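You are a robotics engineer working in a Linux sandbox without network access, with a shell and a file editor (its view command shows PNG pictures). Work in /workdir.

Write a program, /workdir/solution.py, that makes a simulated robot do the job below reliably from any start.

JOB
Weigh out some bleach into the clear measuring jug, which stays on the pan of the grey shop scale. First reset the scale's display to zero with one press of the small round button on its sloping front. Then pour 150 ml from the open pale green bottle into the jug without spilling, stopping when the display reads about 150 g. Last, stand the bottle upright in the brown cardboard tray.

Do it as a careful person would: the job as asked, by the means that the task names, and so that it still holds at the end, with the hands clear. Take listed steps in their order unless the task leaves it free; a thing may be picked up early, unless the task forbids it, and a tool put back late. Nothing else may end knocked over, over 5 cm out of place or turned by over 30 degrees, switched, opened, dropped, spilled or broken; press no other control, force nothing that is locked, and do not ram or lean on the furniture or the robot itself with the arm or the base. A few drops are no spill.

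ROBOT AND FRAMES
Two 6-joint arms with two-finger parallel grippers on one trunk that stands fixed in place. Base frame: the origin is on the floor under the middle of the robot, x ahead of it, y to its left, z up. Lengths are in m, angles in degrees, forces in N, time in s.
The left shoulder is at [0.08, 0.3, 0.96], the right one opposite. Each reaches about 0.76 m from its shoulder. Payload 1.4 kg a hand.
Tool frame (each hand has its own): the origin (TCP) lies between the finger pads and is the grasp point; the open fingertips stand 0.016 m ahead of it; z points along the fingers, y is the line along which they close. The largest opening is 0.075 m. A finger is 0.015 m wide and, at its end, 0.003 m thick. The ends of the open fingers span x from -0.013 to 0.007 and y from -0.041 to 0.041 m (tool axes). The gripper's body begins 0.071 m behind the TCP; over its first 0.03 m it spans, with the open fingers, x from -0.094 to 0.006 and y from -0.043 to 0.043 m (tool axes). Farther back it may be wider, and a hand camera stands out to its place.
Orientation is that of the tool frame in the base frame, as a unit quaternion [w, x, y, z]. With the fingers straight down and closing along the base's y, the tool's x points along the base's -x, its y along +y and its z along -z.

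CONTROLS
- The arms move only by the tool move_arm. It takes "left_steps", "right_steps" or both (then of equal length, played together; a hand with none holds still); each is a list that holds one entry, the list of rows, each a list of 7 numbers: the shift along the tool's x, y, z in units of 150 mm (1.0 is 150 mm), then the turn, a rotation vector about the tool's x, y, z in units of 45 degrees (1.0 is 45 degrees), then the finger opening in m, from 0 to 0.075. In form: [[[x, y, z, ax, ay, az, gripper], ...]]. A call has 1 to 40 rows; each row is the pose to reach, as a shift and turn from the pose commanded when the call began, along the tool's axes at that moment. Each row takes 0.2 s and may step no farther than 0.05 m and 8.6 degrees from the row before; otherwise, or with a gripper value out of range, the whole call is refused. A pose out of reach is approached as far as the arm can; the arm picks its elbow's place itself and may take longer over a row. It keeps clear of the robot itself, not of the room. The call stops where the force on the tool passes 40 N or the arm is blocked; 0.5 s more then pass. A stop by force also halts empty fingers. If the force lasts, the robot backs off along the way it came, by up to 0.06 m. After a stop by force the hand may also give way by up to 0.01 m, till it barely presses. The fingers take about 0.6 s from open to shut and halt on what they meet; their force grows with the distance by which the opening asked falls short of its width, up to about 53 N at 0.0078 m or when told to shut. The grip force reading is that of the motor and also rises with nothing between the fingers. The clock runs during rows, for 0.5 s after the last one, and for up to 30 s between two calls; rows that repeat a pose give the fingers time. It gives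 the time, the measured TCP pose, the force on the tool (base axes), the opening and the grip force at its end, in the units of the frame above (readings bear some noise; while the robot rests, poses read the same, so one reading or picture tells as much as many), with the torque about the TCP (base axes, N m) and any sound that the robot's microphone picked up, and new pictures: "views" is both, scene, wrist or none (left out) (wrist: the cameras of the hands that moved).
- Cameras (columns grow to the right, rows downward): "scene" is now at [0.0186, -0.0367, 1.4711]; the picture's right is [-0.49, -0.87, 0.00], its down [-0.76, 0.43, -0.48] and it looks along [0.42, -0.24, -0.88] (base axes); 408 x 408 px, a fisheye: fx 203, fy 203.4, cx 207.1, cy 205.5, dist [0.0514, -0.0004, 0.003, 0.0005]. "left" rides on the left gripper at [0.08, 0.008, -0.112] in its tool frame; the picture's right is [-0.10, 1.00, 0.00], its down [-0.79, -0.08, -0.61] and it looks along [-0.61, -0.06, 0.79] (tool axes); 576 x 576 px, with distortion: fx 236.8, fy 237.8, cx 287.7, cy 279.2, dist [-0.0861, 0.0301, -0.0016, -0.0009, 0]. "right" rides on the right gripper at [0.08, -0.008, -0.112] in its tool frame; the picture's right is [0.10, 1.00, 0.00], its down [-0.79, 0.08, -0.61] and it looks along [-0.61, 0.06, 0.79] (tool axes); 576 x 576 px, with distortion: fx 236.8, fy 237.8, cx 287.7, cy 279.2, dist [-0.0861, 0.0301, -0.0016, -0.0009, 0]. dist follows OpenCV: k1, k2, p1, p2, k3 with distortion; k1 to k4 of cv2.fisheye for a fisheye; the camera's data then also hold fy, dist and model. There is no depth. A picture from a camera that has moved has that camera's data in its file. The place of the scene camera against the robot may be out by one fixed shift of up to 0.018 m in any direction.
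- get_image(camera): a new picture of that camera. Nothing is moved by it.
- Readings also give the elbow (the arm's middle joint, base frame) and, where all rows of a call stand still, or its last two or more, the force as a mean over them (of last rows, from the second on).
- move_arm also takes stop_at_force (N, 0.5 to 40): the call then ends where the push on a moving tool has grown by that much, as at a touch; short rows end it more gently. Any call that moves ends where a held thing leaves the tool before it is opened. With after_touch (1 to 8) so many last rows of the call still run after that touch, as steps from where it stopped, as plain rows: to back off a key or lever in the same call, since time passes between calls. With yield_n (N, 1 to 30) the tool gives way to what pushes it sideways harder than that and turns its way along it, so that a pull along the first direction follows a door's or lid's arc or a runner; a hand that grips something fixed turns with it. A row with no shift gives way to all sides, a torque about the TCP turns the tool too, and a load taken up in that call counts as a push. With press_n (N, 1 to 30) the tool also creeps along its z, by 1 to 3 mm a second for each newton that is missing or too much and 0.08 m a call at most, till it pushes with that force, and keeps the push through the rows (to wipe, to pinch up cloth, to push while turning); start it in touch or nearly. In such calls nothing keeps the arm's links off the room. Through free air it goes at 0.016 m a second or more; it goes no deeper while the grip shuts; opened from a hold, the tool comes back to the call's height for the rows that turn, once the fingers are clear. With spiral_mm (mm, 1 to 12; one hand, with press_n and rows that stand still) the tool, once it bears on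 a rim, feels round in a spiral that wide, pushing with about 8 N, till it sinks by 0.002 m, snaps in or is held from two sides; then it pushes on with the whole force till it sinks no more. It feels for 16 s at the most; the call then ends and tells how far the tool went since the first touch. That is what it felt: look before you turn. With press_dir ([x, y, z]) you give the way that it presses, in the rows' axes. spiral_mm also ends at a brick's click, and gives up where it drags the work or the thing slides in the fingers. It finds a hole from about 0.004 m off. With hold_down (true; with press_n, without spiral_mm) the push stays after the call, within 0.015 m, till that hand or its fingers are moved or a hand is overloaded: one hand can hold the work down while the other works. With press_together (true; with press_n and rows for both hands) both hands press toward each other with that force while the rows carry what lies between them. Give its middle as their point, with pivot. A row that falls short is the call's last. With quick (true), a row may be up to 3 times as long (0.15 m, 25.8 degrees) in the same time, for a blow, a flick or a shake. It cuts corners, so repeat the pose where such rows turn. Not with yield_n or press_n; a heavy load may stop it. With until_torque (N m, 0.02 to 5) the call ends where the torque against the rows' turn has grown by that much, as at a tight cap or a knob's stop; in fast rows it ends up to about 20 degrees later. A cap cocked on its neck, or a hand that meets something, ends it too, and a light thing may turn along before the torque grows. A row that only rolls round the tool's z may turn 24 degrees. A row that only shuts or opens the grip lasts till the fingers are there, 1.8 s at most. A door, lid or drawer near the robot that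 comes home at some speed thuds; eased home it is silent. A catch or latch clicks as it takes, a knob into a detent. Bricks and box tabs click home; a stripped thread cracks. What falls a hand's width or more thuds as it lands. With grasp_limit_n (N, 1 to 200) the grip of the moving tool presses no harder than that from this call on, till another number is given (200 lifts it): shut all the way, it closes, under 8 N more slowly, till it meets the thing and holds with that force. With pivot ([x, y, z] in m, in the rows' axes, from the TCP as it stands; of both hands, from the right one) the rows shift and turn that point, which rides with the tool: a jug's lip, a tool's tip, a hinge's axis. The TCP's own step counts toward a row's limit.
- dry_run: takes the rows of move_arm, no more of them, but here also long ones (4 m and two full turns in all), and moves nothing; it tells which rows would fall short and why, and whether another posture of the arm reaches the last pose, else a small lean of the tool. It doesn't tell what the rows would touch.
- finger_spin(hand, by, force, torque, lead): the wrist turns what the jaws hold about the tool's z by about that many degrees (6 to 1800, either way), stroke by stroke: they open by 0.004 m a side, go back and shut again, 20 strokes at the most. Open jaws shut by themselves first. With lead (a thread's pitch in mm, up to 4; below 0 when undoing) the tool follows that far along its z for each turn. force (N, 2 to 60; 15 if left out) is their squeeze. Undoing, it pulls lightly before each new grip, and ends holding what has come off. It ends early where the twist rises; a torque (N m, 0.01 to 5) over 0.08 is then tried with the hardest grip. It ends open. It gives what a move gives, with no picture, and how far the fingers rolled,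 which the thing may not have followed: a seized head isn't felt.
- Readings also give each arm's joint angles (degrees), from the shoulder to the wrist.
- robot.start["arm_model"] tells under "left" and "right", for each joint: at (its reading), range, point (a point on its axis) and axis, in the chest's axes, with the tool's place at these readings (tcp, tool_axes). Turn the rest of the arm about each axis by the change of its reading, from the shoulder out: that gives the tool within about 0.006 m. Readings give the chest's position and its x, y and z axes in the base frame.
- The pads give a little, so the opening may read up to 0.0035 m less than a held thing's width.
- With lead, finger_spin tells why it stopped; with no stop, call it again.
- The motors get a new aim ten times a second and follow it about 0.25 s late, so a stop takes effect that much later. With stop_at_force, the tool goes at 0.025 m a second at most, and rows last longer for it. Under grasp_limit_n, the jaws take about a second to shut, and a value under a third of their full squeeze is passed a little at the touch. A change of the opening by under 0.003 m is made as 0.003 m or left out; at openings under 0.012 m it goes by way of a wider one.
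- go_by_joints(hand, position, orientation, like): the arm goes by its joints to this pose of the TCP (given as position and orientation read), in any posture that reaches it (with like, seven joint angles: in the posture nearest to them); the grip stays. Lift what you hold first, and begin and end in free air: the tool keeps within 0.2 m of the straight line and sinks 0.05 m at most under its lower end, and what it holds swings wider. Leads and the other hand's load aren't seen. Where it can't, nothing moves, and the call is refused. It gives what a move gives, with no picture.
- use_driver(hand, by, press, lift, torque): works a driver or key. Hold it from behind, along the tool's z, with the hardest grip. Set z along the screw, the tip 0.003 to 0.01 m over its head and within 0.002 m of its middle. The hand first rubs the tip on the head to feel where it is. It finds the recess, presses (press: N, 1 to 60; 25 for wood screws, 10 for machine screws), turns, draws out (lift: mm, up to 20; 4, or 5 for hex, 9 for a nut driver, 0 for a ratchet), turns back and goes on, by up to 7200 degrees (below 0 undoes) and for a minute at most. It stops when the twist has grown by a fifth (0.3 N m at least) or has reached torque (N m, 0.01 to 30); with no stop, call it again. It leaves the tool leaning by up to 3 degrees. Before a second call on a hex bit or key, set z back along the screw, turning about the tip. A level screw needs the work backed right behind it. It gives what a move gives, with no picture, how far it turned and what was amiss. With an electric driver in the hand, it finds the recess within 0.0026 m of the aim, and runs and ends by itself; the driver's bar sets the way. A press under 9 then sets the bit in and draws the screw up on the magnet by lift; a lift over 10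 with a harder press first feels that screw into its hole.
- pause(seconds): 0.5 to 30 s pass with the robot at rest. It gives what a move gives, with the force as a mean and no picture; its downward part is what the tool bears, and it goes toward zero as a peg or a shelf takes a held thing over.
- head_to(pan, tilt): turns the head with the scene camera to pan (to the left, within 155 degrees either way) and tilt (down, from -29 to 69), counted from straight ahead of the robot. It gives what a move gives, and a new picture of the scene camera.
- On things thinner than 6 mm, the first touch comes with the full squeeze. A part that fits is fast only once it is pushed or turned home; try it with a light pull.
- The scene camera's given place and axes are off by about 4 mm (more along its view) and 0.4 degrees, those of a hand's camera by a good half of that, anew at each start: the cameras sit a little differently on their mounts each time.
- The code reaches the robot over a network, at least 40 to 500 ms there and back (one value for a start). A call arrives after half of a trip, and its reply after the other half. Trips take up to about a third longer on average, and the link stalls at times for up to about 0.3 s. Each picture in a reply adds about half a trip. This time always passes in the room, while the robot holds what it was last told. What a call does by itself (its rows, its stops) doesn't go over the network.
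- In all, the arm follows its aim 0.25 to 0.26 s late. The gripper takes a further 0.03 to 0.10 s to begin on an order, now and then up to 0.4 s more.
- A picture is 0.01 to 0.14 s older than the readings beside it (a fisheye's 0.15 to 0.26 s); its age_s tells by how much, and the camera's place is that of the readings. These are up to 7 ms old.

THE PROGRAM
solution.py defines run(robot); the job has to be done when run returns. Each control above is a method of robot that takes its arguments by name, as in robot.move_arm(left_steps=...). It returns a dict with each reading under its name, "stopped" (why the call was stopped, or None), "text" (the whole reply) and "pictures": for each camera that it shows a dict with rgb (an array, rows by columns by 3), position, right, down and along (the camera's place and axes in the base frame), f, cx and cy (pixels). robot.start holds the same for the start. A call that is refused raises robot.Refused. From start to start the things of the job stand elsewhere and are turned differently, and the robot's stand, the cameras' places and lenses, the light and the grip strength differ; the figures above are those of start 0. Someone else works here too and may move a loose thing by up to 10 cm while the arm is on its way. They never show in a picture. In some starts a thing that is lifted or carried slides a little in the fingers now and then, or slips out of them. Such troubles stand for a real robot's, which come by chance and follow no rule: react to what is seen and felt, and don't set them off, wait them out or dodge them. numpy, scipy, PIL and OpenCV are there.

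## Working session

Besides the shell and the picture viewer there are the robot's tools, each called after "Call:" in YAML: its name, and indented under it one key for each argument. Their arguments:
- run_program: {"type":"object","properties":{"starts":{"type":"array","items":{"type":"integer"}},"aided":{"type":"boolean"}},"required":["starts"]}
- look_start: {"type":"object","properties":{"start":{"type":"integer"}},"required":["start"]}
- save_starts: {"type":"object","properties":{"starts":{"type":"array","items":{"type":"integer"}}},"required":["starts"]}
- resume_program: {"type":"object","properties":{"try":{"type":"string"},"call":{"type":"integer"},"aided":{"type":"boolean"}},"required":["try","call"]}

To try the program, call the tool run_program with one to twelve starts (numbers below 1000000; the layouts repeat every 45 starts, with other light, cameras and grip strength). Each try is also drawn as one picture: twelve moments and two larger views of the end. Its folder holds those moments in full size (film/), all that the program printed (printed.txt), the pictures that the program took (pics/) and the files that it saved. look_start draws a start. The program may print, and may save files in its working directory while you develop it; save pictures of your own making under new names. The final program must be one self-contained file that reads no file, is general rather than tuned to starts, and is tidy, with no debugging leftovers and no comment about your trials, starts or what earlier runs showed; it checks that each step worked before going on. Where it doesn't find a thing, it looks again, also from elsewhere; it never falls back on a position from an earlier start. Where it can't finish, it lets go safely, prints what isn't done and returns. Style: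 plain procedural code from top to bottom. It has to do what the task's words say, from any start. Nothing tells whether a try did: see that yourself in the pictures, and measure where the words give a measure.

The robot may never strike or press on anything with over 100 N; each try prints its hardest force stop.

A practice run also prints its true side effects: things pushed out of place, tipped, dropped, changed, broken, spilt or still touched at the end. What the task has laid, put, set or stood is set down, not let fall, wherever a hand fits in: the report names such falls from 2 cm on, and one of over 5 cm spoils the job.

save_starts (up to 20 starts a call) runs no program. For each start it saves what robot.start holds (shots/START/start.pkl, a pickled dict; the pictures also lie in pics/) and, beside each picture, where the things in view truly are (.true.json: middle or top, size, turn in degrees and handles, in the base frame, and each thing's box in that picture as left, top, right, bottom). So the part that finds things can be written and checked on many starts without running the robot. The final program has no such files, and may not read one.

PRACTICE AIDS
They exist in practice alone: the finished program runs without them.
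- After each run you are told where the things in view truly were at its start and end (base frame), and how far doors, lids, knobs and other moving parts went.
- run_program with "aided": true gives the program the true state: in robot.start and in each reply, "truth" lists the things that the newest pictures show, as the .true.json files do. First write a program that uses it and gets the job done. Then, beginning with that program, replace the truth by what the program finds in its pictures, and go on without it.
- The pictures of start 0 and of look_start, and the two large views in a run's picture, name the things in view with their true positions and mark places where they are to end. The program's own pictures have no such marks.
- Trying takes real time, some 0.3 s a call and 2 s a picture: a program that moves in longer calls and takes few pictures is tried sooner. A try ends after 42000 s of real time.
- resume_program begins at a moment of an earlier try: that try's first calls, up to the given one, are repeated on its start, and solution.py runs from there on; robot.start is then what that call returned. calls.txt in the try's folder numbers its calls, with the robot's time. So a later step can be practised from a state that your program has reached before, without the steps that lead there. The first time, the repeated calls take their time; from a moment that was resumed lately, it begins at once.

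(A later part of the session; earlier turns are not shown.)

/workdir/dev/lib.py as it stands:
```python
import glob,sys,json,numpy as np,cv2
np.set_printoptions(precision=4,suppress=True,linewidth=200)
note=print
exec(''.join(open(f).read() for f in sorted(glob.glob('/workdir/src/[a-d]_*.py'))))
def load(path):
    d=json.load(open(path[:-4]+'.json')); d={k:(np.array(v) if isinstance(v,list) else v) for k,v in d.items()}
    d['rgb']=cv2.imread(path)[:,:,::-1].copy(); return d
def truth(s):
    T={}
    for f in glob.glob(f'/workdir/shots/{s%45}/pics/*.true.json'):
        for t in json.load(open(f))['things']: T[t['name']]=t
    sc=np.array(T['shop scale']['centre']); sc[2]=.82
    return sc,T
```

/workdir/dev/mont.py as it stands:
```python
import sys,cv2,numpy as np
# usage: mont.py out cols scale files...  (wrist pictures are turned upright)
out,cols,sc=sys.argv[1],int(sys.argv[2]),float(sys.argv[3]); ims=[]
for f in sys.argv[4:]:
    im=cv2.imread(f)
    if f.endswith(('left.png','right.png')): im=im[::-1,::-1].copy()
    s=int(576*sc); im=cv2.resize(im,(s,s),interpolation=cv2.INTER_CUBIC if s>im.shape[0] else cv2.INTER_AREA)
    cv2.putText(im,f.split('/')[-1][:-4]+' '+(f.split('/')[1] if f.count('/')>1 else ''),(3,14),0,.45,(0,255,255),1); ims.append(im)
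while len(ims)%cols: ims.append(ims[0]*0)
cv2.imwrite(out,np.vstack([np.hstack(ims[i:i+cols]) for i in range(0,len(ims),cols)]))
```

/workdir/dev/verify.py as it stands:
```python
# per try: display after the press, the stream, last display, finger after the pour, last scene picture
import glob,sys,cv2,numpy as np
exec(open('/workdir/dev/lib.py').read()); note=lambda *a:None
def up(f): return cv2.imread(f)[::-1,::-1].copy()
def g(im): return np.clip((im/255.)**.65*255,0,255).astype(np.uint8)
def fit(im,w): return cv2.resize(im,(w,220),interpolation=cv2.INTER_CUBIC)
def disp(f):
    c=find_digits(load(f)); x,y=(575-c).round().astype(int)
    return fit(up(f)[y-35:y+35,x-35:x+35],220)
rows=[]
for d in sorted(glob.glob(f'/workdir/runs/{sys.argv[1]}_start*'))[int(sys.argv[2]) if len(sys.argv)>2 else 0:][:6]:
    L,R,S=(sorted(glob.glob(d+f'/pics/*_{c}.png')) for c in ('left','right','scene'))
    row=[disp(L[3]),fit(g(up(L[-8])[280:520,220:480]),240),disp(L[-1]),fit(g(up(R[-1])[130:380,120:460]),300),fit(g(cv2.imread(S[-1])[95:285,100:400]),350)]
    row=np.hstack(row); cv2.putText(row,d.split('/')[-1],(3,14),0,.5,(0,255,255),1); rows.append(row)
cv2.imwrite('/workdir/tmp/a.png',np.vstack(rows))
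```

View /workdir/tmp/a.png

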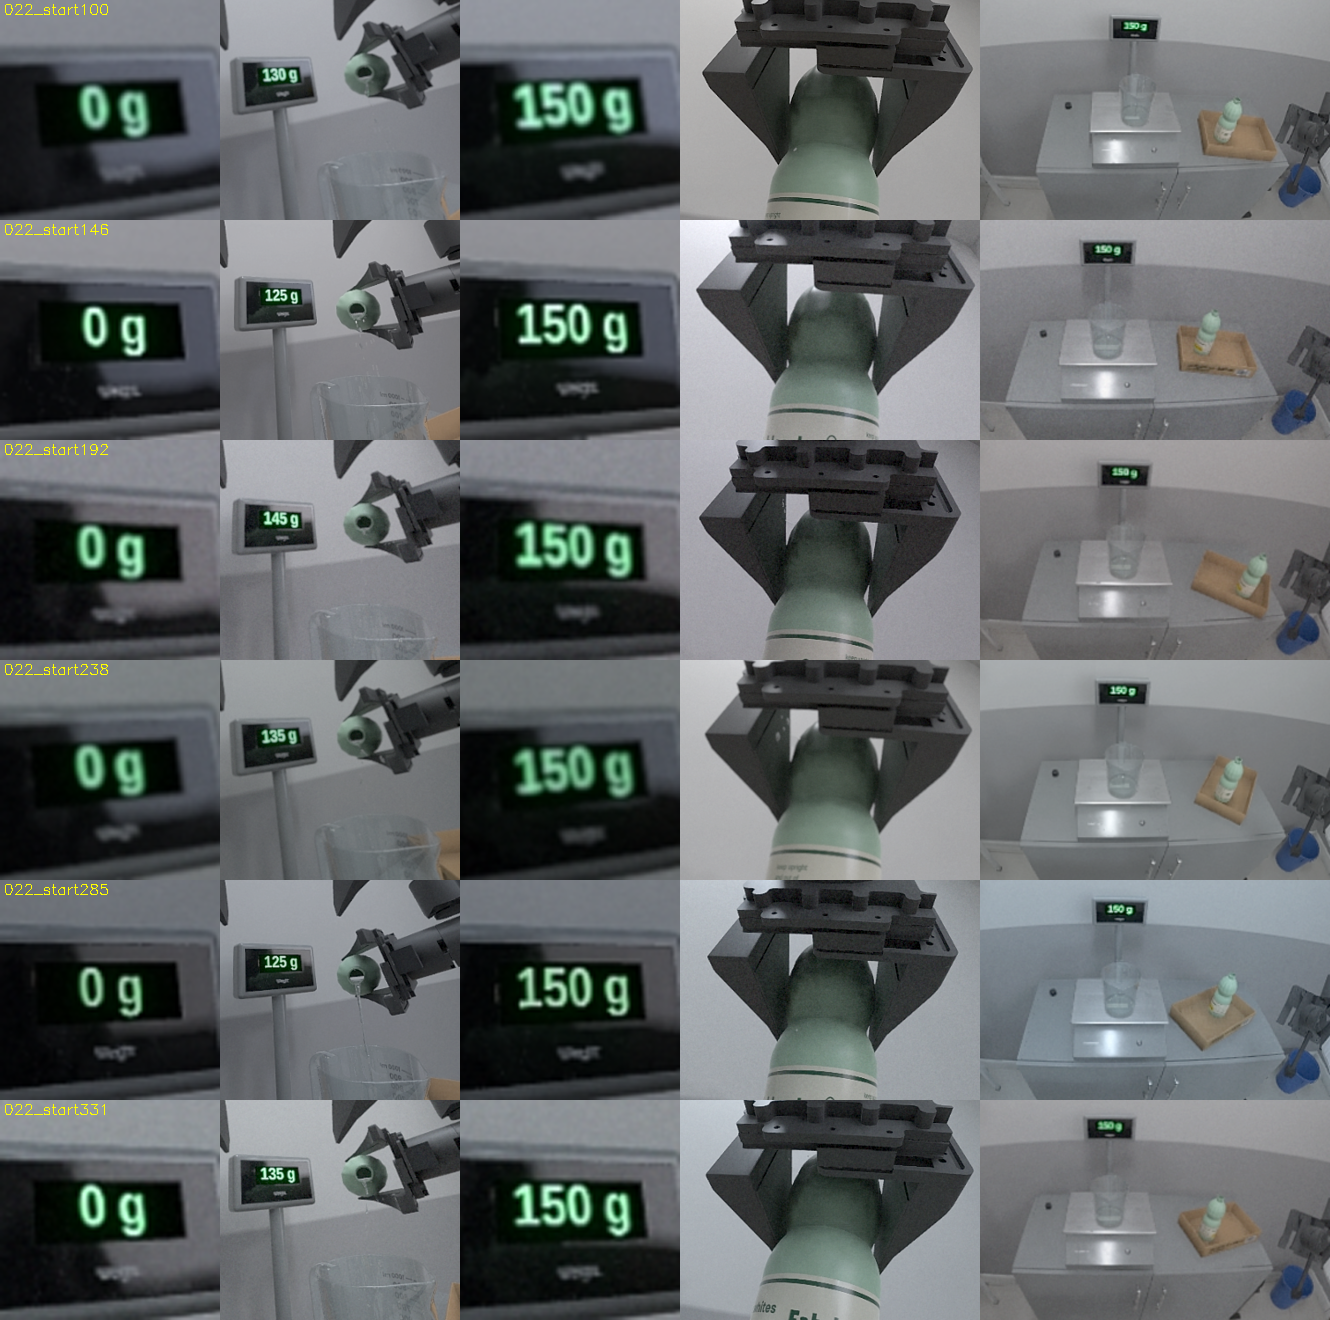

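Call:
run_program:
  starts: [379,427,473,519,566,612]

```text
start 379: the program ran to its end; ended at 246 s after 237 calls; force stops 0; side effects: none; picture: runs/023_start379/film.png
truly, at the start (base frame, m): shop scale tare button middle [0.496, -0.11, 0.884], slid to -0.0 (shut 0.0, open 0.002); yellow-stickered bleach bottle middle [0.713, 0.208, 0.92], turned -34.0 degrees; measuring jug middle [0.625, -0.05, 0.997], turned 0.0 degrees; tray top [0.615, -0.483, 0.824], turned 112.0 degrees; bleach tray middle [0.615, -0.483, 0.85], turned 112.0 degrees; shop scale middle [0.64, -0.05, 1.03], turned -90.0 degrees
truly, at the end (base frame, m): yellow-stickered bleach bottle middle [0.627, -0.544, 0.924], turned -136.0 degrees; measuring jug middle [0.625, -0.05, 0.997], turned 0.0 degrees; tray top [0.615, -0.483, 0.824], turned 112.0 degrees; bleach tray middle [0.615, -0.483, 0.85], turned 112.0 degrees
truly, parts that move: shop scale tare button slides from 0 (shut) to 2 (open) mm: -0 at the start, -0 to 2 on the way, -0 at the end
The display shows 150 g.
The job is done.

start 427: the program ran to its end; ended at 269 s after 220 calls; force stops 0; side effects: none; picture: runs/023_start427/film.png
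truly, at the start (base frame, m): shop scale tare button middle [0.496, -0.06, 0.884], slid to -0.0 (shut 0.0, open 0.002); yellow-stickered bleach bottle middle [0.649, 0.25, 0.92], turned 109.0 degrees; measuring jug middle [0.625, 0.0, 0.997], turned 0.0 degrees; tray top [0.65, -0.4, 0.824], turned 169.0 degrees; bleach tray middle [0.65, -0.4, 0.85], turned 169.0 degrees; shop scale middle [0.64, 0.0, 1.03], turned -90.0 degrees; right grey cupboard door middle [0.457, -0.399, 0.451], turned to 0.0 degrees (shut 0.0, open 108.0)
truly, at the end (base frame, m): yellow-stickered bleach bottle middle [0.692, -0.408, 0.924], turned 42.0 degrees; measuring jug middle [0.625, 0.0, 0.997], turned 0.0 degrees; tray top [0.65, -0.4, 0.824], turned 169.0 degrees; bleach tray middle [0.65, -0.4, 0.85], turned 169.0 degrees
truly, parts that move: shop scale tare button slides from 0 (shut) to 2 (open) mm: -0 at the start, -0 to 2 on the way, -0 at the end; right grey cupboard door turns from 0 (shut) to 108 (open) degrees: 0 at the start, 0 to 0 on the way, 0 at the end
The display shows 150 g.
The job is done.

start 473: the program ran to its end; ended at 320 s after 242 calls; force stops 0; side effects: none; picture: runs/023_start473/film.png
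truly, at the start (base frame, m): shop scale tare button middle [0.496, -0.11, 0.884], slid to -0.0 (shut 0.0, open 0.002); yellow-stickered bleach bottle middle [0.588, 0.183, 0.92], turned 37.0 degrees; measuring jug middle [0.625, -0.05, 0.997], turned 0.0 degrees; bleach tray middle [0.669, -0.409, 0.85], turned 4.0 degrees; shop scale middle [0.64, -0.05, 1.03], turned -90.0 degrees
truly, at the end (base frame, m): yellow-stickered bleach bottle middle [0.709, -0.394, 0.924], turned -19.0 degrees; measuring jug middle [0.625, -0.05, 0.997], turned 0.0 degrees; tray top [0.669, -0.409, 0.824], turned 4.0 degrees; bleach tray middle [0.669, -0.409, 0.85], turned 4.0 degrees
truly, parts that move: shop scale tare button slides from 0 (shut) to 2 (open) mm: -0 at the start, -0 to 1.7 on the way, -0 at the end
Taking the bottle anew, since the left arm stopped: stopped in row 2 (left hand): the held thing left the tool; the commanded pose is now the measured one.
The display shows 150 g.
The job is done.

start 519: the program ran to its end; ended at 244 s after 224 calls; force stops 0; side effects: none; picture: runs/023_start519/film.png
truly, at the start (base frame, m): shop scale tare button middle [0.496, -0.11, 0.884], slid to -0.0 (shut 0.0, open 0.002); yellow-stickered bleach bottle middle [0.588, 0.244, 0.92], turned -145.0 degrees; measuring jug middle [0.625, -0.05, 0.997], turned 0.0 degrees; bleach tray middle [0.699, -0.466, 0.85], turned 44.0 degrees; shop scale middle [0.64, -0.05, 1.03], turned -90.0 degrees
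truly, at the end (base frame, m): yellow-stickered bleach bottle middle [0.665, -0.492, 0.924], turned 137.0 degrees; measuring jug middle [0.625, -0.05, 0.997], turned 0.0 degrees; tray top [0.699, -0.466, 0.824], turned 44.0 degrees; bleach tray middle [0.699, -0.466, 0.85], turned 44.0 degrees
truly, parts that move: shop scale tare button slides from 0 (shut) to 2 (open) mm: -0 at the start, -0 to 1.9 on the way, -0 at the end
The display shows 150 g.
The job is done.

start 566: the program ran to its end; ended at 249 s after 221 calls; force stops 0; side effects: none; picture: runs/023_start566/film.png
truly, at the start (base frame, m): shop scale tare button middle [0.496, -0.11, 0.884], slid to -0.0 (shut 0.0, open 0.002); yellow-stickered bleach bottle middle [0.672, 0.192, 0.92], turned 64.0 degrees; measuring jug middle [0.625, -0.05, 0.997], turned 0.0 degrees; bleach tray middle [0.631, -0.5, 0.85], turned -53.0 degrees; shop scale middle [0.64, -0.05, 1.03], turned -90.0 degrees
truly, at the end (base frame, m): yellow-stickered bleach bottle middle [0.688, -0.563, 0.924], turned -22.0 degrees; measuring jug middle [0.625, -0.05, 0.997], turned 0.0 degrees; tray top [0.631, -0.5, 0.824], turned -53.0 degrees; bleach tray middle [0.631, -0.5, 0.85], turned -53.0 degrees
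truly, parts that move: shop scale tare button slides from 0 (shut) to 2 (open) mm: -0 at the start, -0 to 2 on the way, -0 at the end
The display shows 150 g.
The job is done.

start 612: the program ran to its end; ended at 266 s after 232 calls; force stops 0; side effects: none; picture: runs/023_start612/film.png
truly, at the start (base frame, m): shop scale tare button middle [0.496, -0.06, 0.884], slid to -0.0 (shut 0.0, open 0.002); yellow-stickered bleach bottle middle [0.62, 0.268, 0.92], turned -9.0 degrees; measuring jug middle [0.625, 0.0, 0.997], turned 0.0 degrees; tray top [0.641, -0.383, 0.824], turned 87.0 degrees; bleach tray middle [0.641, -0.383, 0.85], turned 87.0 degrees; shop scale middle [0.64, 0.0, 1.03], turned -90.0 degrees; right grey cupboard door middle [0.457, -0.399, 0.451], turned to 0.0 degrees (shut 0.0, open 108.0)
truly, at the end (base frame, m): yellow-stickered bleach bottle middle [0.651, -0.327, 0.924], turned -68.0 degrees; measuring jug middle [0.625, 0.0, 0.997], turned 0.0 degrees; tray top [0.641, -0.383, 0.824], turned 87.0 degrees; bleach tray middle [0.641, -0.383, 0.85], turned 87.0 degrees
truly, parts that move: shop scale tare button slides from 0 (shut) to 2 (open) mm: -0 at the start, -0 to 1.8 on the way, -0 at the end; right grey cupboard door turns from 0 (shut) to 108 (open) degrees: 0 at the start, 0 to 0 on the way, 0 at the end
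The display shows 150 g.
The job is done.
```

```bash
cd /workdir && md5sum solution.py; ls runs/023_start473 runs/023_start473/pics | grep -v json | tr '\n' ' '; python3 dev/verify.py 023
```

```text
5cb93776b0154cce0f68d48ae0022391  solution.py
runs/023_start473: calls.txt film film.png pics printed.txt solution.py  runs/023_start473/pics: 000_left.png 000_right.png 000_scene.png 002_scene.png 004_left.png 008_right.png 012_right.png 014_right.png 027_left.png 030_left.png 033_scene.png 035_left.png 038_left.png 040_left.png 042_left.png 045_left.png 052_left.png 065_scene.png 067_left.png 070_left.png 072_left.png 074_left.png 078_left.png 084_left.png 111_scene.png 113_right.png 117_right.png 119_right.png 121_right.png 123_right.png 129_right.png 133_right.png 140_left.png 146_right.png 147_scene.png 148_left.png 152_right.png 153_scene.png 154_left.png 157_right.png 158_scene.png 159_left.png 161_left.png 163_left.png 165_left.png 167_left.png 170_left.png 172_left.png 174_left.png 176_left.png 178_left.png 180_left.png 182_left.png 184_left.png 187_left.png 189_left.png 191_left.png 193_left.png 195_left.png 197_left.png 199_left.png 201_left.png 204_left.png 206_left.png 208_left.png 210_left.png 212_left.png 214_left.png 216_left.png 218_left.png 220_left.png 223_left.png 225_left.png 227_left.png 229_left.png 231_left.png 233_left.png 235_left.png 237_left.png 241_left.png 243_left.png 250_scene.png 252_right.png 254_scene.png 256_scene.png 274_scene.png 
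```

View /workdir/tmp/a.png

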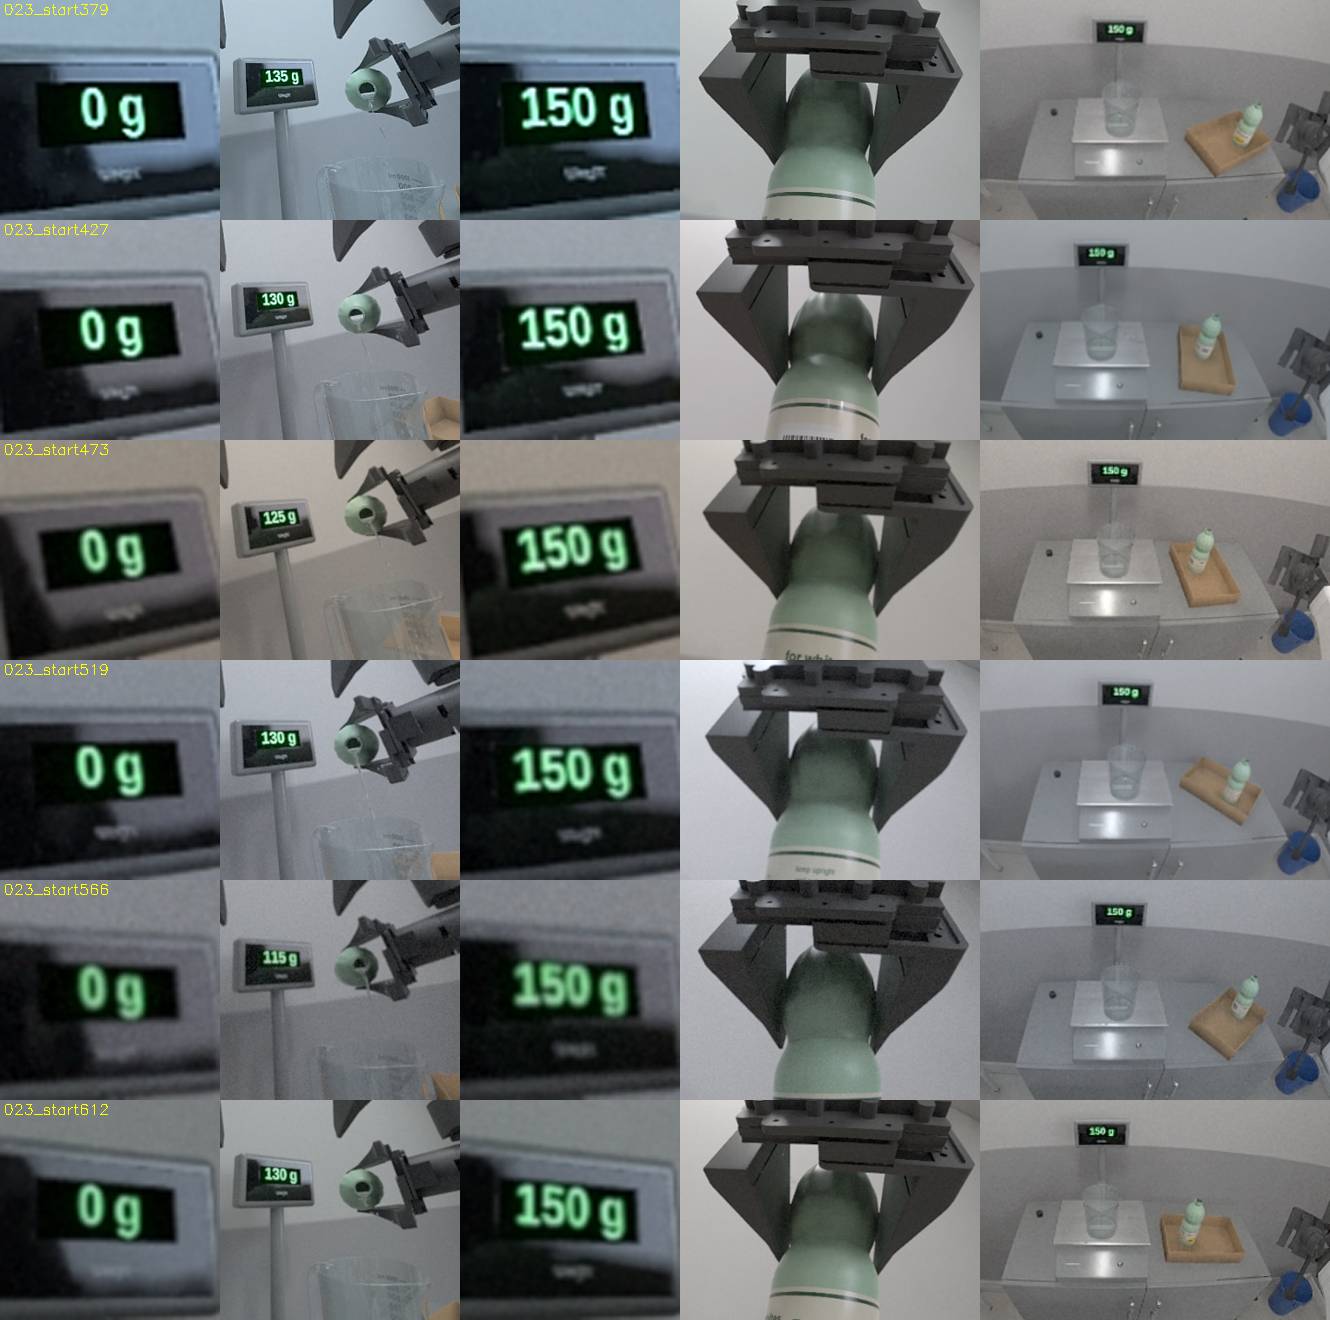

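```bash
cd /workdir && P=runs/023_start473/pics; python3 dev/mont.py tmp/b.png 4 0.6 $P/033_scene.png $P/045_left.png $P/052_left.png $P/065_scene.png; sed -n 36,58p runs/023_start473/calls.txt
```

```text
36 55.2 s move_arm
37 55.4 s get_image
38 57.8 s move_arm
39 61.0 s move_arm
40 62.9 s move_arm
41 64.1 s pause
42 65.4 s pause
43 65.6 s get_image
44 66.9 s move_arm
45 68.1 s move_arm
46 69.3 s move_arm
47 71.4 s move_arm
48 73.6 s move_arm
49 75.5 s move_arm
50 77.1 s move_arm
51 80.6 s move_arm
52 81.6 s move_arm
53 82.9 s head_to
54 86.6 s move_arm
55 86.9 s get_image
56 89.2 s move_arm
57 89.5 s get_image
58 91.3 s move_arm
```

View /workdir/tmp/b.png

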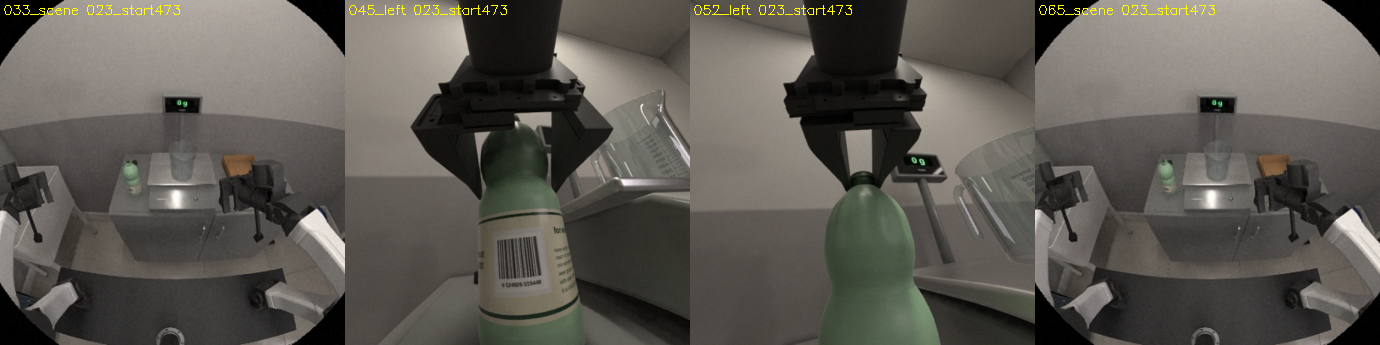

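Call:
run_program:
  starts: [1019,2010,3001,4040,5031,6022]

```text
start 1019: the program ran to its end; ended at 300 s after 218 calls; force stops 0; side effects: none; picture: runs/024_start1019/film.png
truly, at the start (base frame, m): yellow-stickered bleach bottle middle [0.714, 0.173, 0.92], turned -143.0 degrees; measuring jug middle [0.625, -0.1, 0.997], turned 0.0 degrees; shop scale middle [0.64, -0.1, 1.03], turned -90.0 degrees; bleach tray middle [0.64, -0.519, 0.85], turned -53.0 degrees
truly, at the end (base frame, m): yellow-stickered bleach bottle middle [0.676, -0.564, 0.924], turned 131.0 degrees; measuring jug middle [0.625, -0.1, 0.997], turned 0.0 degrees; tray top [0.64, -0.519, 0.824], turned -53.0 degrees; bleach tray middle [0.64, -0.519, 0.85], turned -53.0 degrees
truly, parts that move: shop scale tare button slides from 0 (shut) to 2 (open) mm: -0 at the start, -0 to 1.7 on the way, -0 at the end
The display shows 150 g.
The job is done.

start 2010: the program ran to its end; ended at 335 s after 245 calls; force stops 0; side effects: none; picture: runs/024_start2010/film.png
truly, at the start (base frame, m): shop scale tare button middle [0.496, -0.11, 0.884], slid to -0.0 (shut 0.0, open 0.002); yellow-stickered bleach bottle middle [0.547, 0.223, 0.92], turned -53.0 degrees; measuring jug middle [0.625, -0.05, 0.997], turned 0.0 degrees; bleach tray middle [0.679, -0.42, 0.85], turned -139.0 degrees; shop scale middle [0.64, -0.05, 1.03], turned -90.0 degrees
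truly, at the end (base frame, m): yellow-stickered bleach bottle middle [0.715, -0.386, 0.924], turned -84.0 degrees; measuring jug middle [0.625, -0.05, 0.997], turned 0.0 degrees; tray top [0.679, -0.42, 0.824], turned -139.0 degrees; bleach tray middle [0.679, -0.42, 0.85], turned -139.0 degrees
truly, parts that move: shop scale tare button slides from 0 (shut) to 2 (open) mm: -0 at the start, -0 to 2 on the way, -0 at the end
The display shows 150 g.
The job is done.

start 3001: the program ran to its end; ended at 240 s after 220 calls; force stops 0; side effects: none; picture: runs/024_start3001/film.png
truly, at the start (base frame, m): shop scale tare button middle [0.496, -0.11, 0.884], slid to -0.0 (shut 0.0, open 0.002); yellow-stickered bleach bottle middle [0.516, 0.241, 0.92], turned -171.0 degrees; measuring jug middle [0.625, -0.05, 0.997], turned 0.0 degrees; bleach tray middle [0.656, -0.438, 0.85], turned 59.0 degrees; shop scale middle [0.64, -0.05, 1.03], turned -90.0 degrees
truly, at the end (base frame, m): yellow-stickered bleach bottle middle [0.627, -0.468, 0.924], turned 119.0 degrees; measuring jug middle [0.625, -0.05, 0.997], turned 0.0 degrees; tray top [0.656, -0.438, 0.824], turned 59.0 degrees; bleach tray middle [0.656, -0.438, 0.85], turned 59.0 degrees
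truly, parts that move: shop scale tare button slides from 0 (shut) to 2 (open) mm: -0 at the start, -0 to 2 on the way, -0 at the end
The display shows 150 g.
The job is done.

start 4040: the program ran to its end; ended at 266 s after 255 calls; force stops 0; side effects: none; picture: runs/024_start4040/film.png
truly, at the start (base frame, m): shop scale tare button middle [0.496, -0.11, 0.884], slid to -0.0 (shut 0.0, open 0.002); yellow-stickered bleach bottle middle [0.574, 0.177, 0.92], turned 161.0 degrees; measuring jug middle [0.625, -0.05, 0.997], turned 0.0 degrees; bleach tray middle [0.633, -0.476, 0.85], turned -158.0 degrees; shop scale middle [0.64, -0.05, 1.03], turned -90.0 degrees
truly, at the end (base frame, m): yellow-stickered bleach bottle middle [0.681, -0.471, 0.924], turned 105.0 degrees; measuring jug middle [0.625, -0.05, 0.997], turned 0.0 degrees; tray top [0.633, -0.476, 0.824], turned -158.0 degrees; bleach tray middle [0.633, -0.476, 0.85], turned -158.0 degrees
truly, parts that move: shop scale tare button slides from 0 (shut) to 2 (open) mm: -0 at the start, -0 to 2 on the way, -0 at the end
The display shows 150 g.
The job is done.

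start 5031: the program ran to its end; ended at 287 s after 262 calls; force stops 0; side effects: none; picture: runs/024_start5031/film.png
truly, at the start (base frame, m): shop scale tare button middle [0.496, -0.11, 0.884], slid to -0.0 (shut 0.0, open 0.002); yellow-stickered bleach bottle middle [0.579, 0.234, 0.92], turned -102.0 degrees; measuring jug middle [0.625, -0.05, 0.997], turned 0.0 degrees; bleach tray middle [0.712, -0.417, 0.85], turned -37.0 degrees; shop scale middle [0.64, -0.05, 1.03], turned -90.0 degrees
truly, at the end (base frame, m): yellow-stickered bleach bottle middle [0.652, -0.381, 0.924], turned 178.0 degrees; measuring jug middle [0.625, -0.05, 0.997], turned 0.0 degrees; tray top [0.712, -0.417, 0.824], turned -37.0 degrees; bleach tray middle [0.712, -0.417, 0.85], turned -37.0 degrees
truly, parts that move: shop scale tare button slides from 0 (shut) to 2 (open) mm: -0 at the start, -0 to 2 on the way, -0 at the end
Taking the bottle anew, since the bottle has slid in the fingers.
The display shows 150 g.
The job is done.

start 6022: the program ran to its end; ended at 258 s after 220 calls; force stops 0; side effects: none; picture: runs/024_start6022/film.png
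truly, at the start (base frame, m): shop scale tare button middle [0.496, -0.11, 0.884], slid to -0.0 (shut 0.0, open 0.002); yellow-stickered bleach bottle middle [0.609, 0.199, 0.92], turned -111.0 degrees; measuring jug middle [0.625, -0.05, 0.997], turned 0.0 degrees; bleach tray middle [0.666, -0.445, 0.85], turned 177.0 degrees; shop scale middle [0.64, -0.05, 1.03], turned -90.0 degrees
truly, at the end (base frame, m): yellow-stickered bleach bottle middle [0.716, -0.443, 0.924], turned -178.0 degrees; measuring jug middle [0.625, -0.05, 0.997], turned 0.0 degrees; tray top [0.666, -0.445, 0.824], turned 177.0 degrees; bleach tray middle [0.666, -0.445, 0.85], turned 177.0 degrees
truly, parts that move: shop scale tare button slides from 0 (shut) to 2 (open) mm: -0 at the start, -0 to 2 on the way, -0 at the end
The display shows 150 g.
The job is done.
```

```bash
cd /workdir; python3 dev/verify.py 024; python3 -c "print([(s,s%45) for s in (7013,80004,90040,123026,456342,777014)])"
```

```text
[(7013, 38), (80004, 39), (90040, 40), (123026, 41), (456342, 42), (777014, 44)]
```

View /workdir/tmp/a.png

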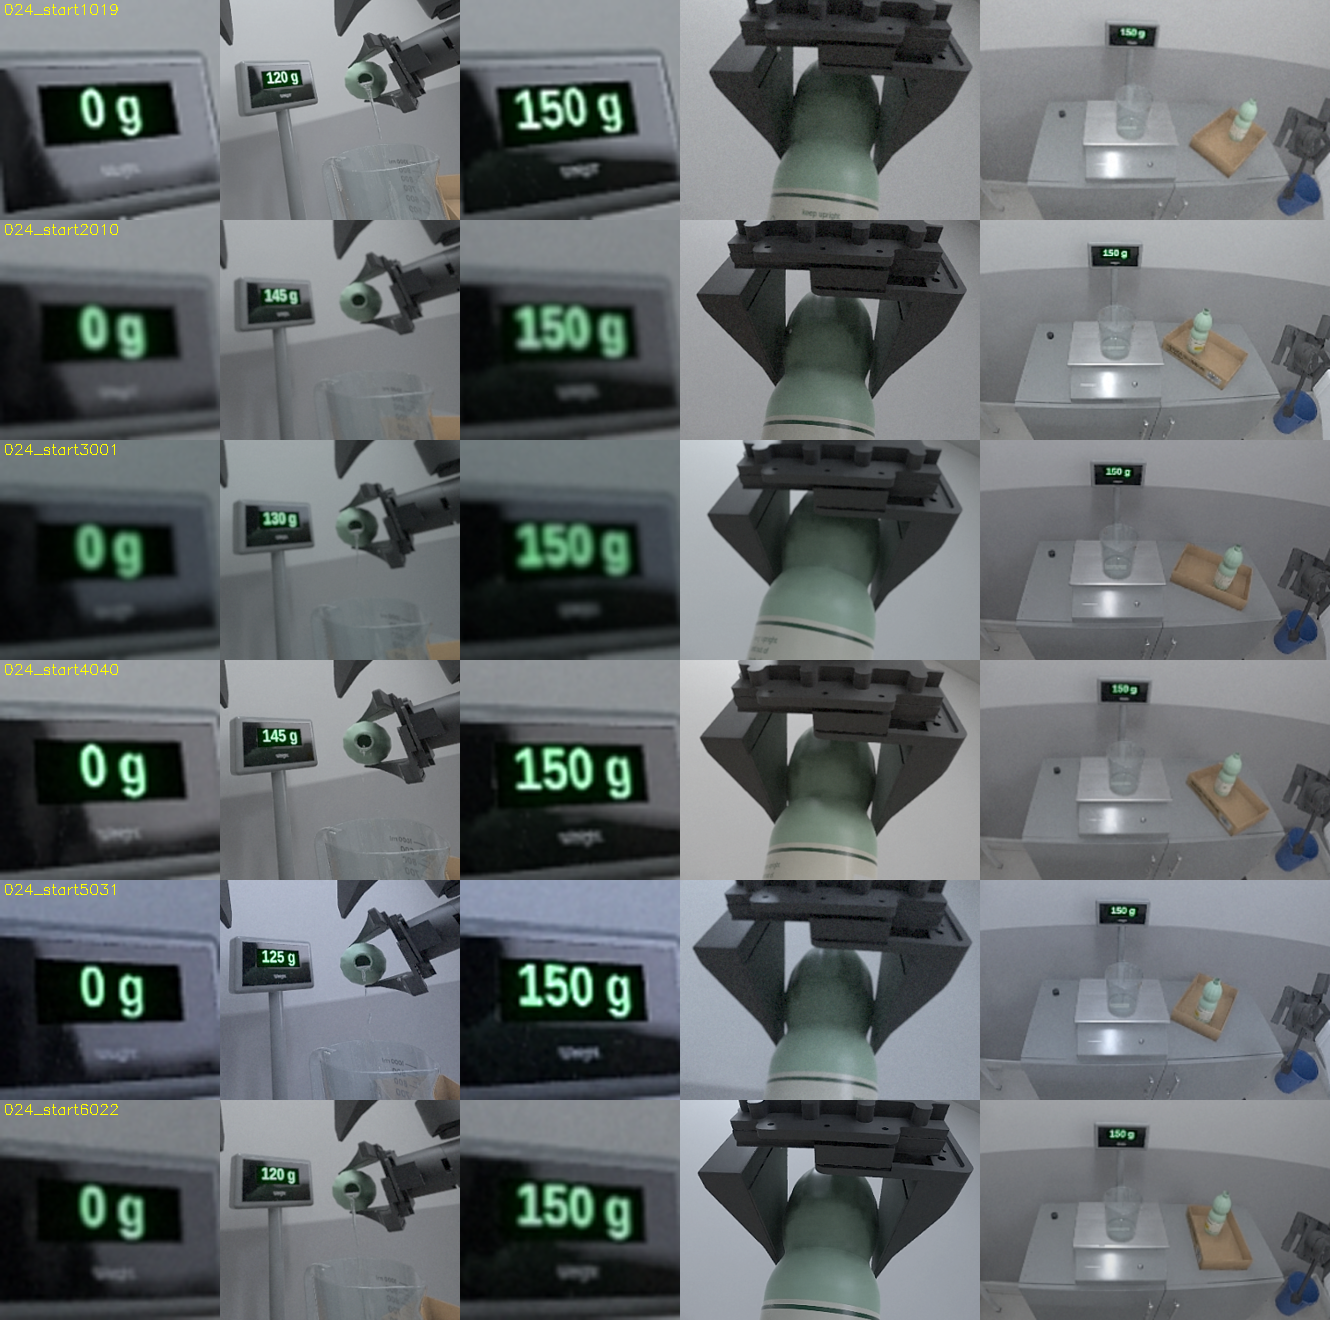

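Call:
run_program:
  starts: [7013,80004,90040,123026,456342,777014]

```text
start 7013: the program ran to its end; ended at 290 s after 261 calls; force stops 0; side effects: none; picture: runs/025_start7013/film.png
truly, at the start (base frame, m): yellow-stickered bleach bottle middle [0.552, 0.193, 0.92], turned 171.0 degrees; measuring jug middle [0.625, -0.1, 0.997], turned 0.0 degrees; tray top [0.664, -0.527, 0.824], turned -49.0 degrees; shop scale middle [0.64, -0.1, 1.03], turned -90.0 degrees; bleach tray middle [0.664, -0.527, 0.85], turned -49.0 degrees
truly, at the end (base frame, m): yellow-stickered bleach bottle middle [0.674, -0.556, 0.924], turned 114.0 degrees; measuring jug middle [0.625, -0.1, 0.997], turned 0.0 degrees; tray top [0.664, -0.527, 0.824], turned -49.0 degrees; bleach tray middle [0.664, -0.527, 0.85], turned -49.0 degrees
truly, parts that move: shop scale tare button slides from 0 (shut) to 2 (open) mm: -0 at the start, -0 to 2 on the way, -0 at the end
Taking the bottle anew, since the bottle has slid in the fingers.
The display shows 150 g.
The job is done.

start 80004: the program ran to its end; ended at 200 s after 194 calls; force stops 0; side effects: none; picture: runs/025_start80004/film.png
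truly, at the start (base frame, m): shop scale tare button middle [0.496, -0.06, 0.884], slid to -0.0 (shut 0.0, open 0.002); yellow-stickered bleach bottle middle [0.517, 0.283, 0.92], turned 107.0 degrees; measuring jug middle [0.625, 0.0, 0.997], turned 0.0 degrees; bleach tray middle [0.665, -0.432, 0.85], turned 112.0 degrees; shop scale middle [0.64, 0.0, 1.03], turned -90.0 degrees; right grey cupboard door middle [0.457, -0.399, 0.451], turned to 0.0 degrees (shut 0.0, open 108.0)
truly, at the end (base frame, m): yellow-stickered bleach bottle middle [0.674, -0.485, 0.924], turned 6.0 degrees; measuring jug middle [0.625, 0.0, 0.997], turned 0.0 degrees; tray top [0.665, -0.432, 0.824], turned 112.0 degrees; bleach tray middle [0.665, -0.432, 0.85], turned 112.0 degrees
truly, parts that move: shop scale tare button slides from 0 (shut) to 2 (open) mm: -0 at the start, -0 to 2 on the way, -0 at the end; right grey cupboard door turns from 0 (shut) to 108 (open) degrees: 0 at the start, 0 to 0 on the way, 0 at the end
The display shows 150 g.
The job is done.

start 90040: the program ran to its end; ended at 258 s after 216 calls; force stops 0; side effects: none; picture: runs/025_start90040/film.png
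truly, at the start (base frame, m): shop scale tare button middle [0.496, -0.11, 0.884], slid to -0.0 (shut 0.0, open 0.002); yellow-stickered bleach bottle middle [0.54, 0.203, 0.92], turned -138.0 degrees; measuring jug middle [0.625, -0.05, 0.997], turned 0.0 degrees; bleach tray middle [0.693, -0.463, 0.85], turned -21.0 degrees; shop scale middle [0.64, -0.05, 1.03], turned -90.0 degrees
truly, at the end (base frame, m): yellow-stickered bleach bottle middle [0.628, -0.428, 0.924], turned 140.0 degrees; measuring jug middle [0.625, -0.05, 0.997], turned 0.0 degrees; tray top [0.693, -0.463, 0.824], turned -21.0 degrees; bleach tray middle [0.693, -0.463, 0.85], turned -21.0 degrees
truly, parts that move: shop scale tare button slides from 0 (shut) to 2 (open) mm: -0 at the start, -0 to 2 on the way, -0 at the end
The display shows 150 g.
The job is done.

start 123026: the program ran to its end; ended at 280 s after 251 calls; force stops 0; side effects: none; picture: runs/025_start123026/film.png
truly, at the start (base frame, m): shop scale tare button middle [0.496, -0.11, 0.884], slid to -0.0 (shut 0.0, open 0.002); yellow-stickered bleach bottle middle [0.622, 0.235, 0.92], turned 66.0 degrees; measuring jug middle [0.625, -0.05, 0.997], turned 0.0 degrees; bleach tray middle [0.716, -0.406, 0.85], turned -70.0 degrees; shop scale middle [0.64, -0.05, 1.03], turned -90.0 degrees
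truly, at the end (base frame, m): yellow-stickered bleach bottle middle [0.691, -0.359, 0.924], turned -14.0 degrees; measuring jug middle [0.625, -0.05, 0.997], turned 0.0 degrees; tray top [0.716, -0.406, 0.824], turned -70.0 degrees; bleach tray middle [0.716, -0.406, 0.85], turned -70.0 degrees
truly, parts that move: shop scale tare button slides from 0 (shut) to 2 (open) mm: -0 at the start, -0 to 1.8 on the way, -0 at the end
The display shows 150 g.
The job is done.

start 456342: the program ran to its end; ended at 309 s after 255 calls; force stops 0; side effects: none; picture: runs/025_start456342/film.png
truly, at the start (base frame, m): shop scale tare button middle [0.496, -0.11, 0.884], slid to -0.0 (shut 0.0, open 0.002); yellow-stickered bleach bottle middle [0.63, 0.208, 0.92], turned -140.0 degrees; measuring jug middle [0.625, -0.05, 0.997], turned 0.0 degrees; bleach tray middle [0.628, -0.428, 0.85], turned 55.0 degrees; shop scale middle [0.64, -0.05, 1.03], turned -90.0 degrees
truly, at the end (base frame, m): yellow-stickered bleach bottle middle [0.604, -0.475, 0.924], turned 133.0 degrees; measuring jug middle [0.625, -0.05, 0.997], turned 0.0 degrees; tray top [0.628, -0.428, 0.824], turned 55.0 degrees; bleach tray middle [0.628, -0.428, 0.85], turned 55.0 degrees
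truly, parts that move: shop scale tare button slides from 0 (shut) to 2 (open) mm: -0 at the start, -0 to 2 on the way, -0 at the end
The display shows 150 g.
The job is done.

start 777014: the program ran to its end; ended at 275 s after 212 calls; force stops 0; side effects: none; picture: runs/025_start777014/film.png
truly, at the start (base frame, m): shop scale tare button middle [0.546, -0.11, 0.884], slid to -0.0 (shut 0.0, open 0.002); yellow-stickered bleach bottle middle [0.648, 0.259, 0.92], turned -49.0 degrees; measuring jug middle [0.675, -0.05, 0.997], turned 0.0 degrees; bleach tray middle [0.663, -0.462, 0.85], turned -64.0 degrees; shop scale middle [0.69, -0.05, 1.03], turned -90.0 degrees
truly, at the end (base frame, m): yellow-stickered bleach bottle middle [0.663, -0.493, 0.924], turned -155.0 degrees; measuring jug middle [0.675, -0.05, 0.997], turned 0.0 degrees; tray top [0.663, -0.462, 0.824], turned -64.0 degrees; bleach tray middle [0.663, -0.462, 0.85], turned -64.0 degrees
truly, parts that move: shop scale tare button slides from 0 (shut) to 2 (open) mm: -0 at the start, -0 to 2 on the way, -0 at the end
The display shows 150 g.
The job is done.
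```

```bash
cd /workdir; python3 dev/verify.py 025; md5sum solution.py runs/025_start777014/solution.py; grep -nE "open\(|truth|note\(|#dev|imwrite|^import|^from" solution.py; grep -n "^ *#" solution.py
```

```text
5cb93776b0154cce0f68d48ae0022391  solution.py
5cb93776b0154cce0f68d48ae0022391  runs/025_start777014/solution.py
6:import cv2
7:import numpy as np
8:from scipy.ndimage import map_coordinates
9:from scipy.optimize import least_squares
10:from scipy.spatial.transform import Rotation
14:# The bottle: heights above its foot, and its radius at these heights.
21:# The scale's parts, from the point on the counter under its middle.
30:# The weights that the display can show, and the shapes of its digits and of its " g".
52:# The robot: each arm's base, its resting pose, its wrist's reach from the shoulder, and places in the tool frame.
58:# Gripping: the opening, how far the fingers point down, and how far the bottle may slide before it is taken anew.
61:# Pouring: the grams wanted, the wrist's roll at which nothing flows yet, its most, and what a degree of it lets out.
64:# Per hand: the commanded pose, the commanded opening, and the shift and turn that make up for the soft joints.
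65:# For the hand that holds the bottle, the poses by which it came from the place where it took it.
69:# Geometry
127:# Pictures
241:# The things of the job
438:# The scale's display
487:# Moving the arms
585:# Zeroing the scale
658:# Taking the bottle and setting it down
743:# Pouring
855:# Putting the bottle away
```

View /workdir/tmp/a.png

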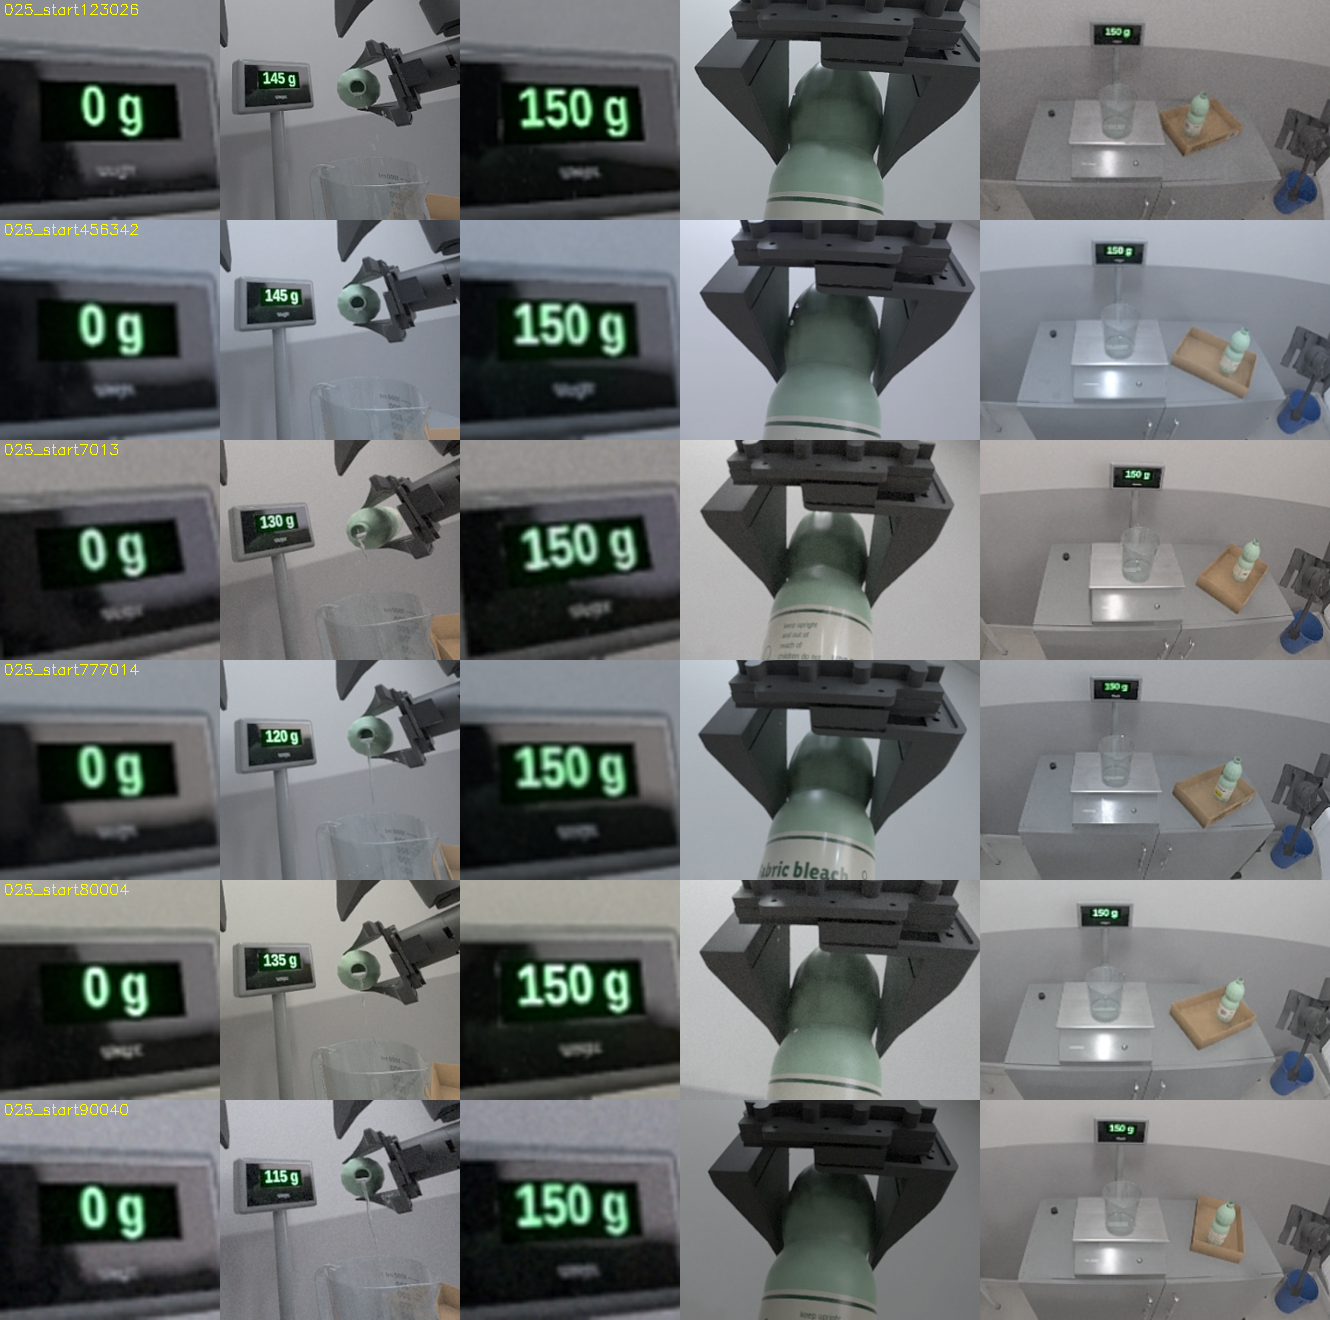

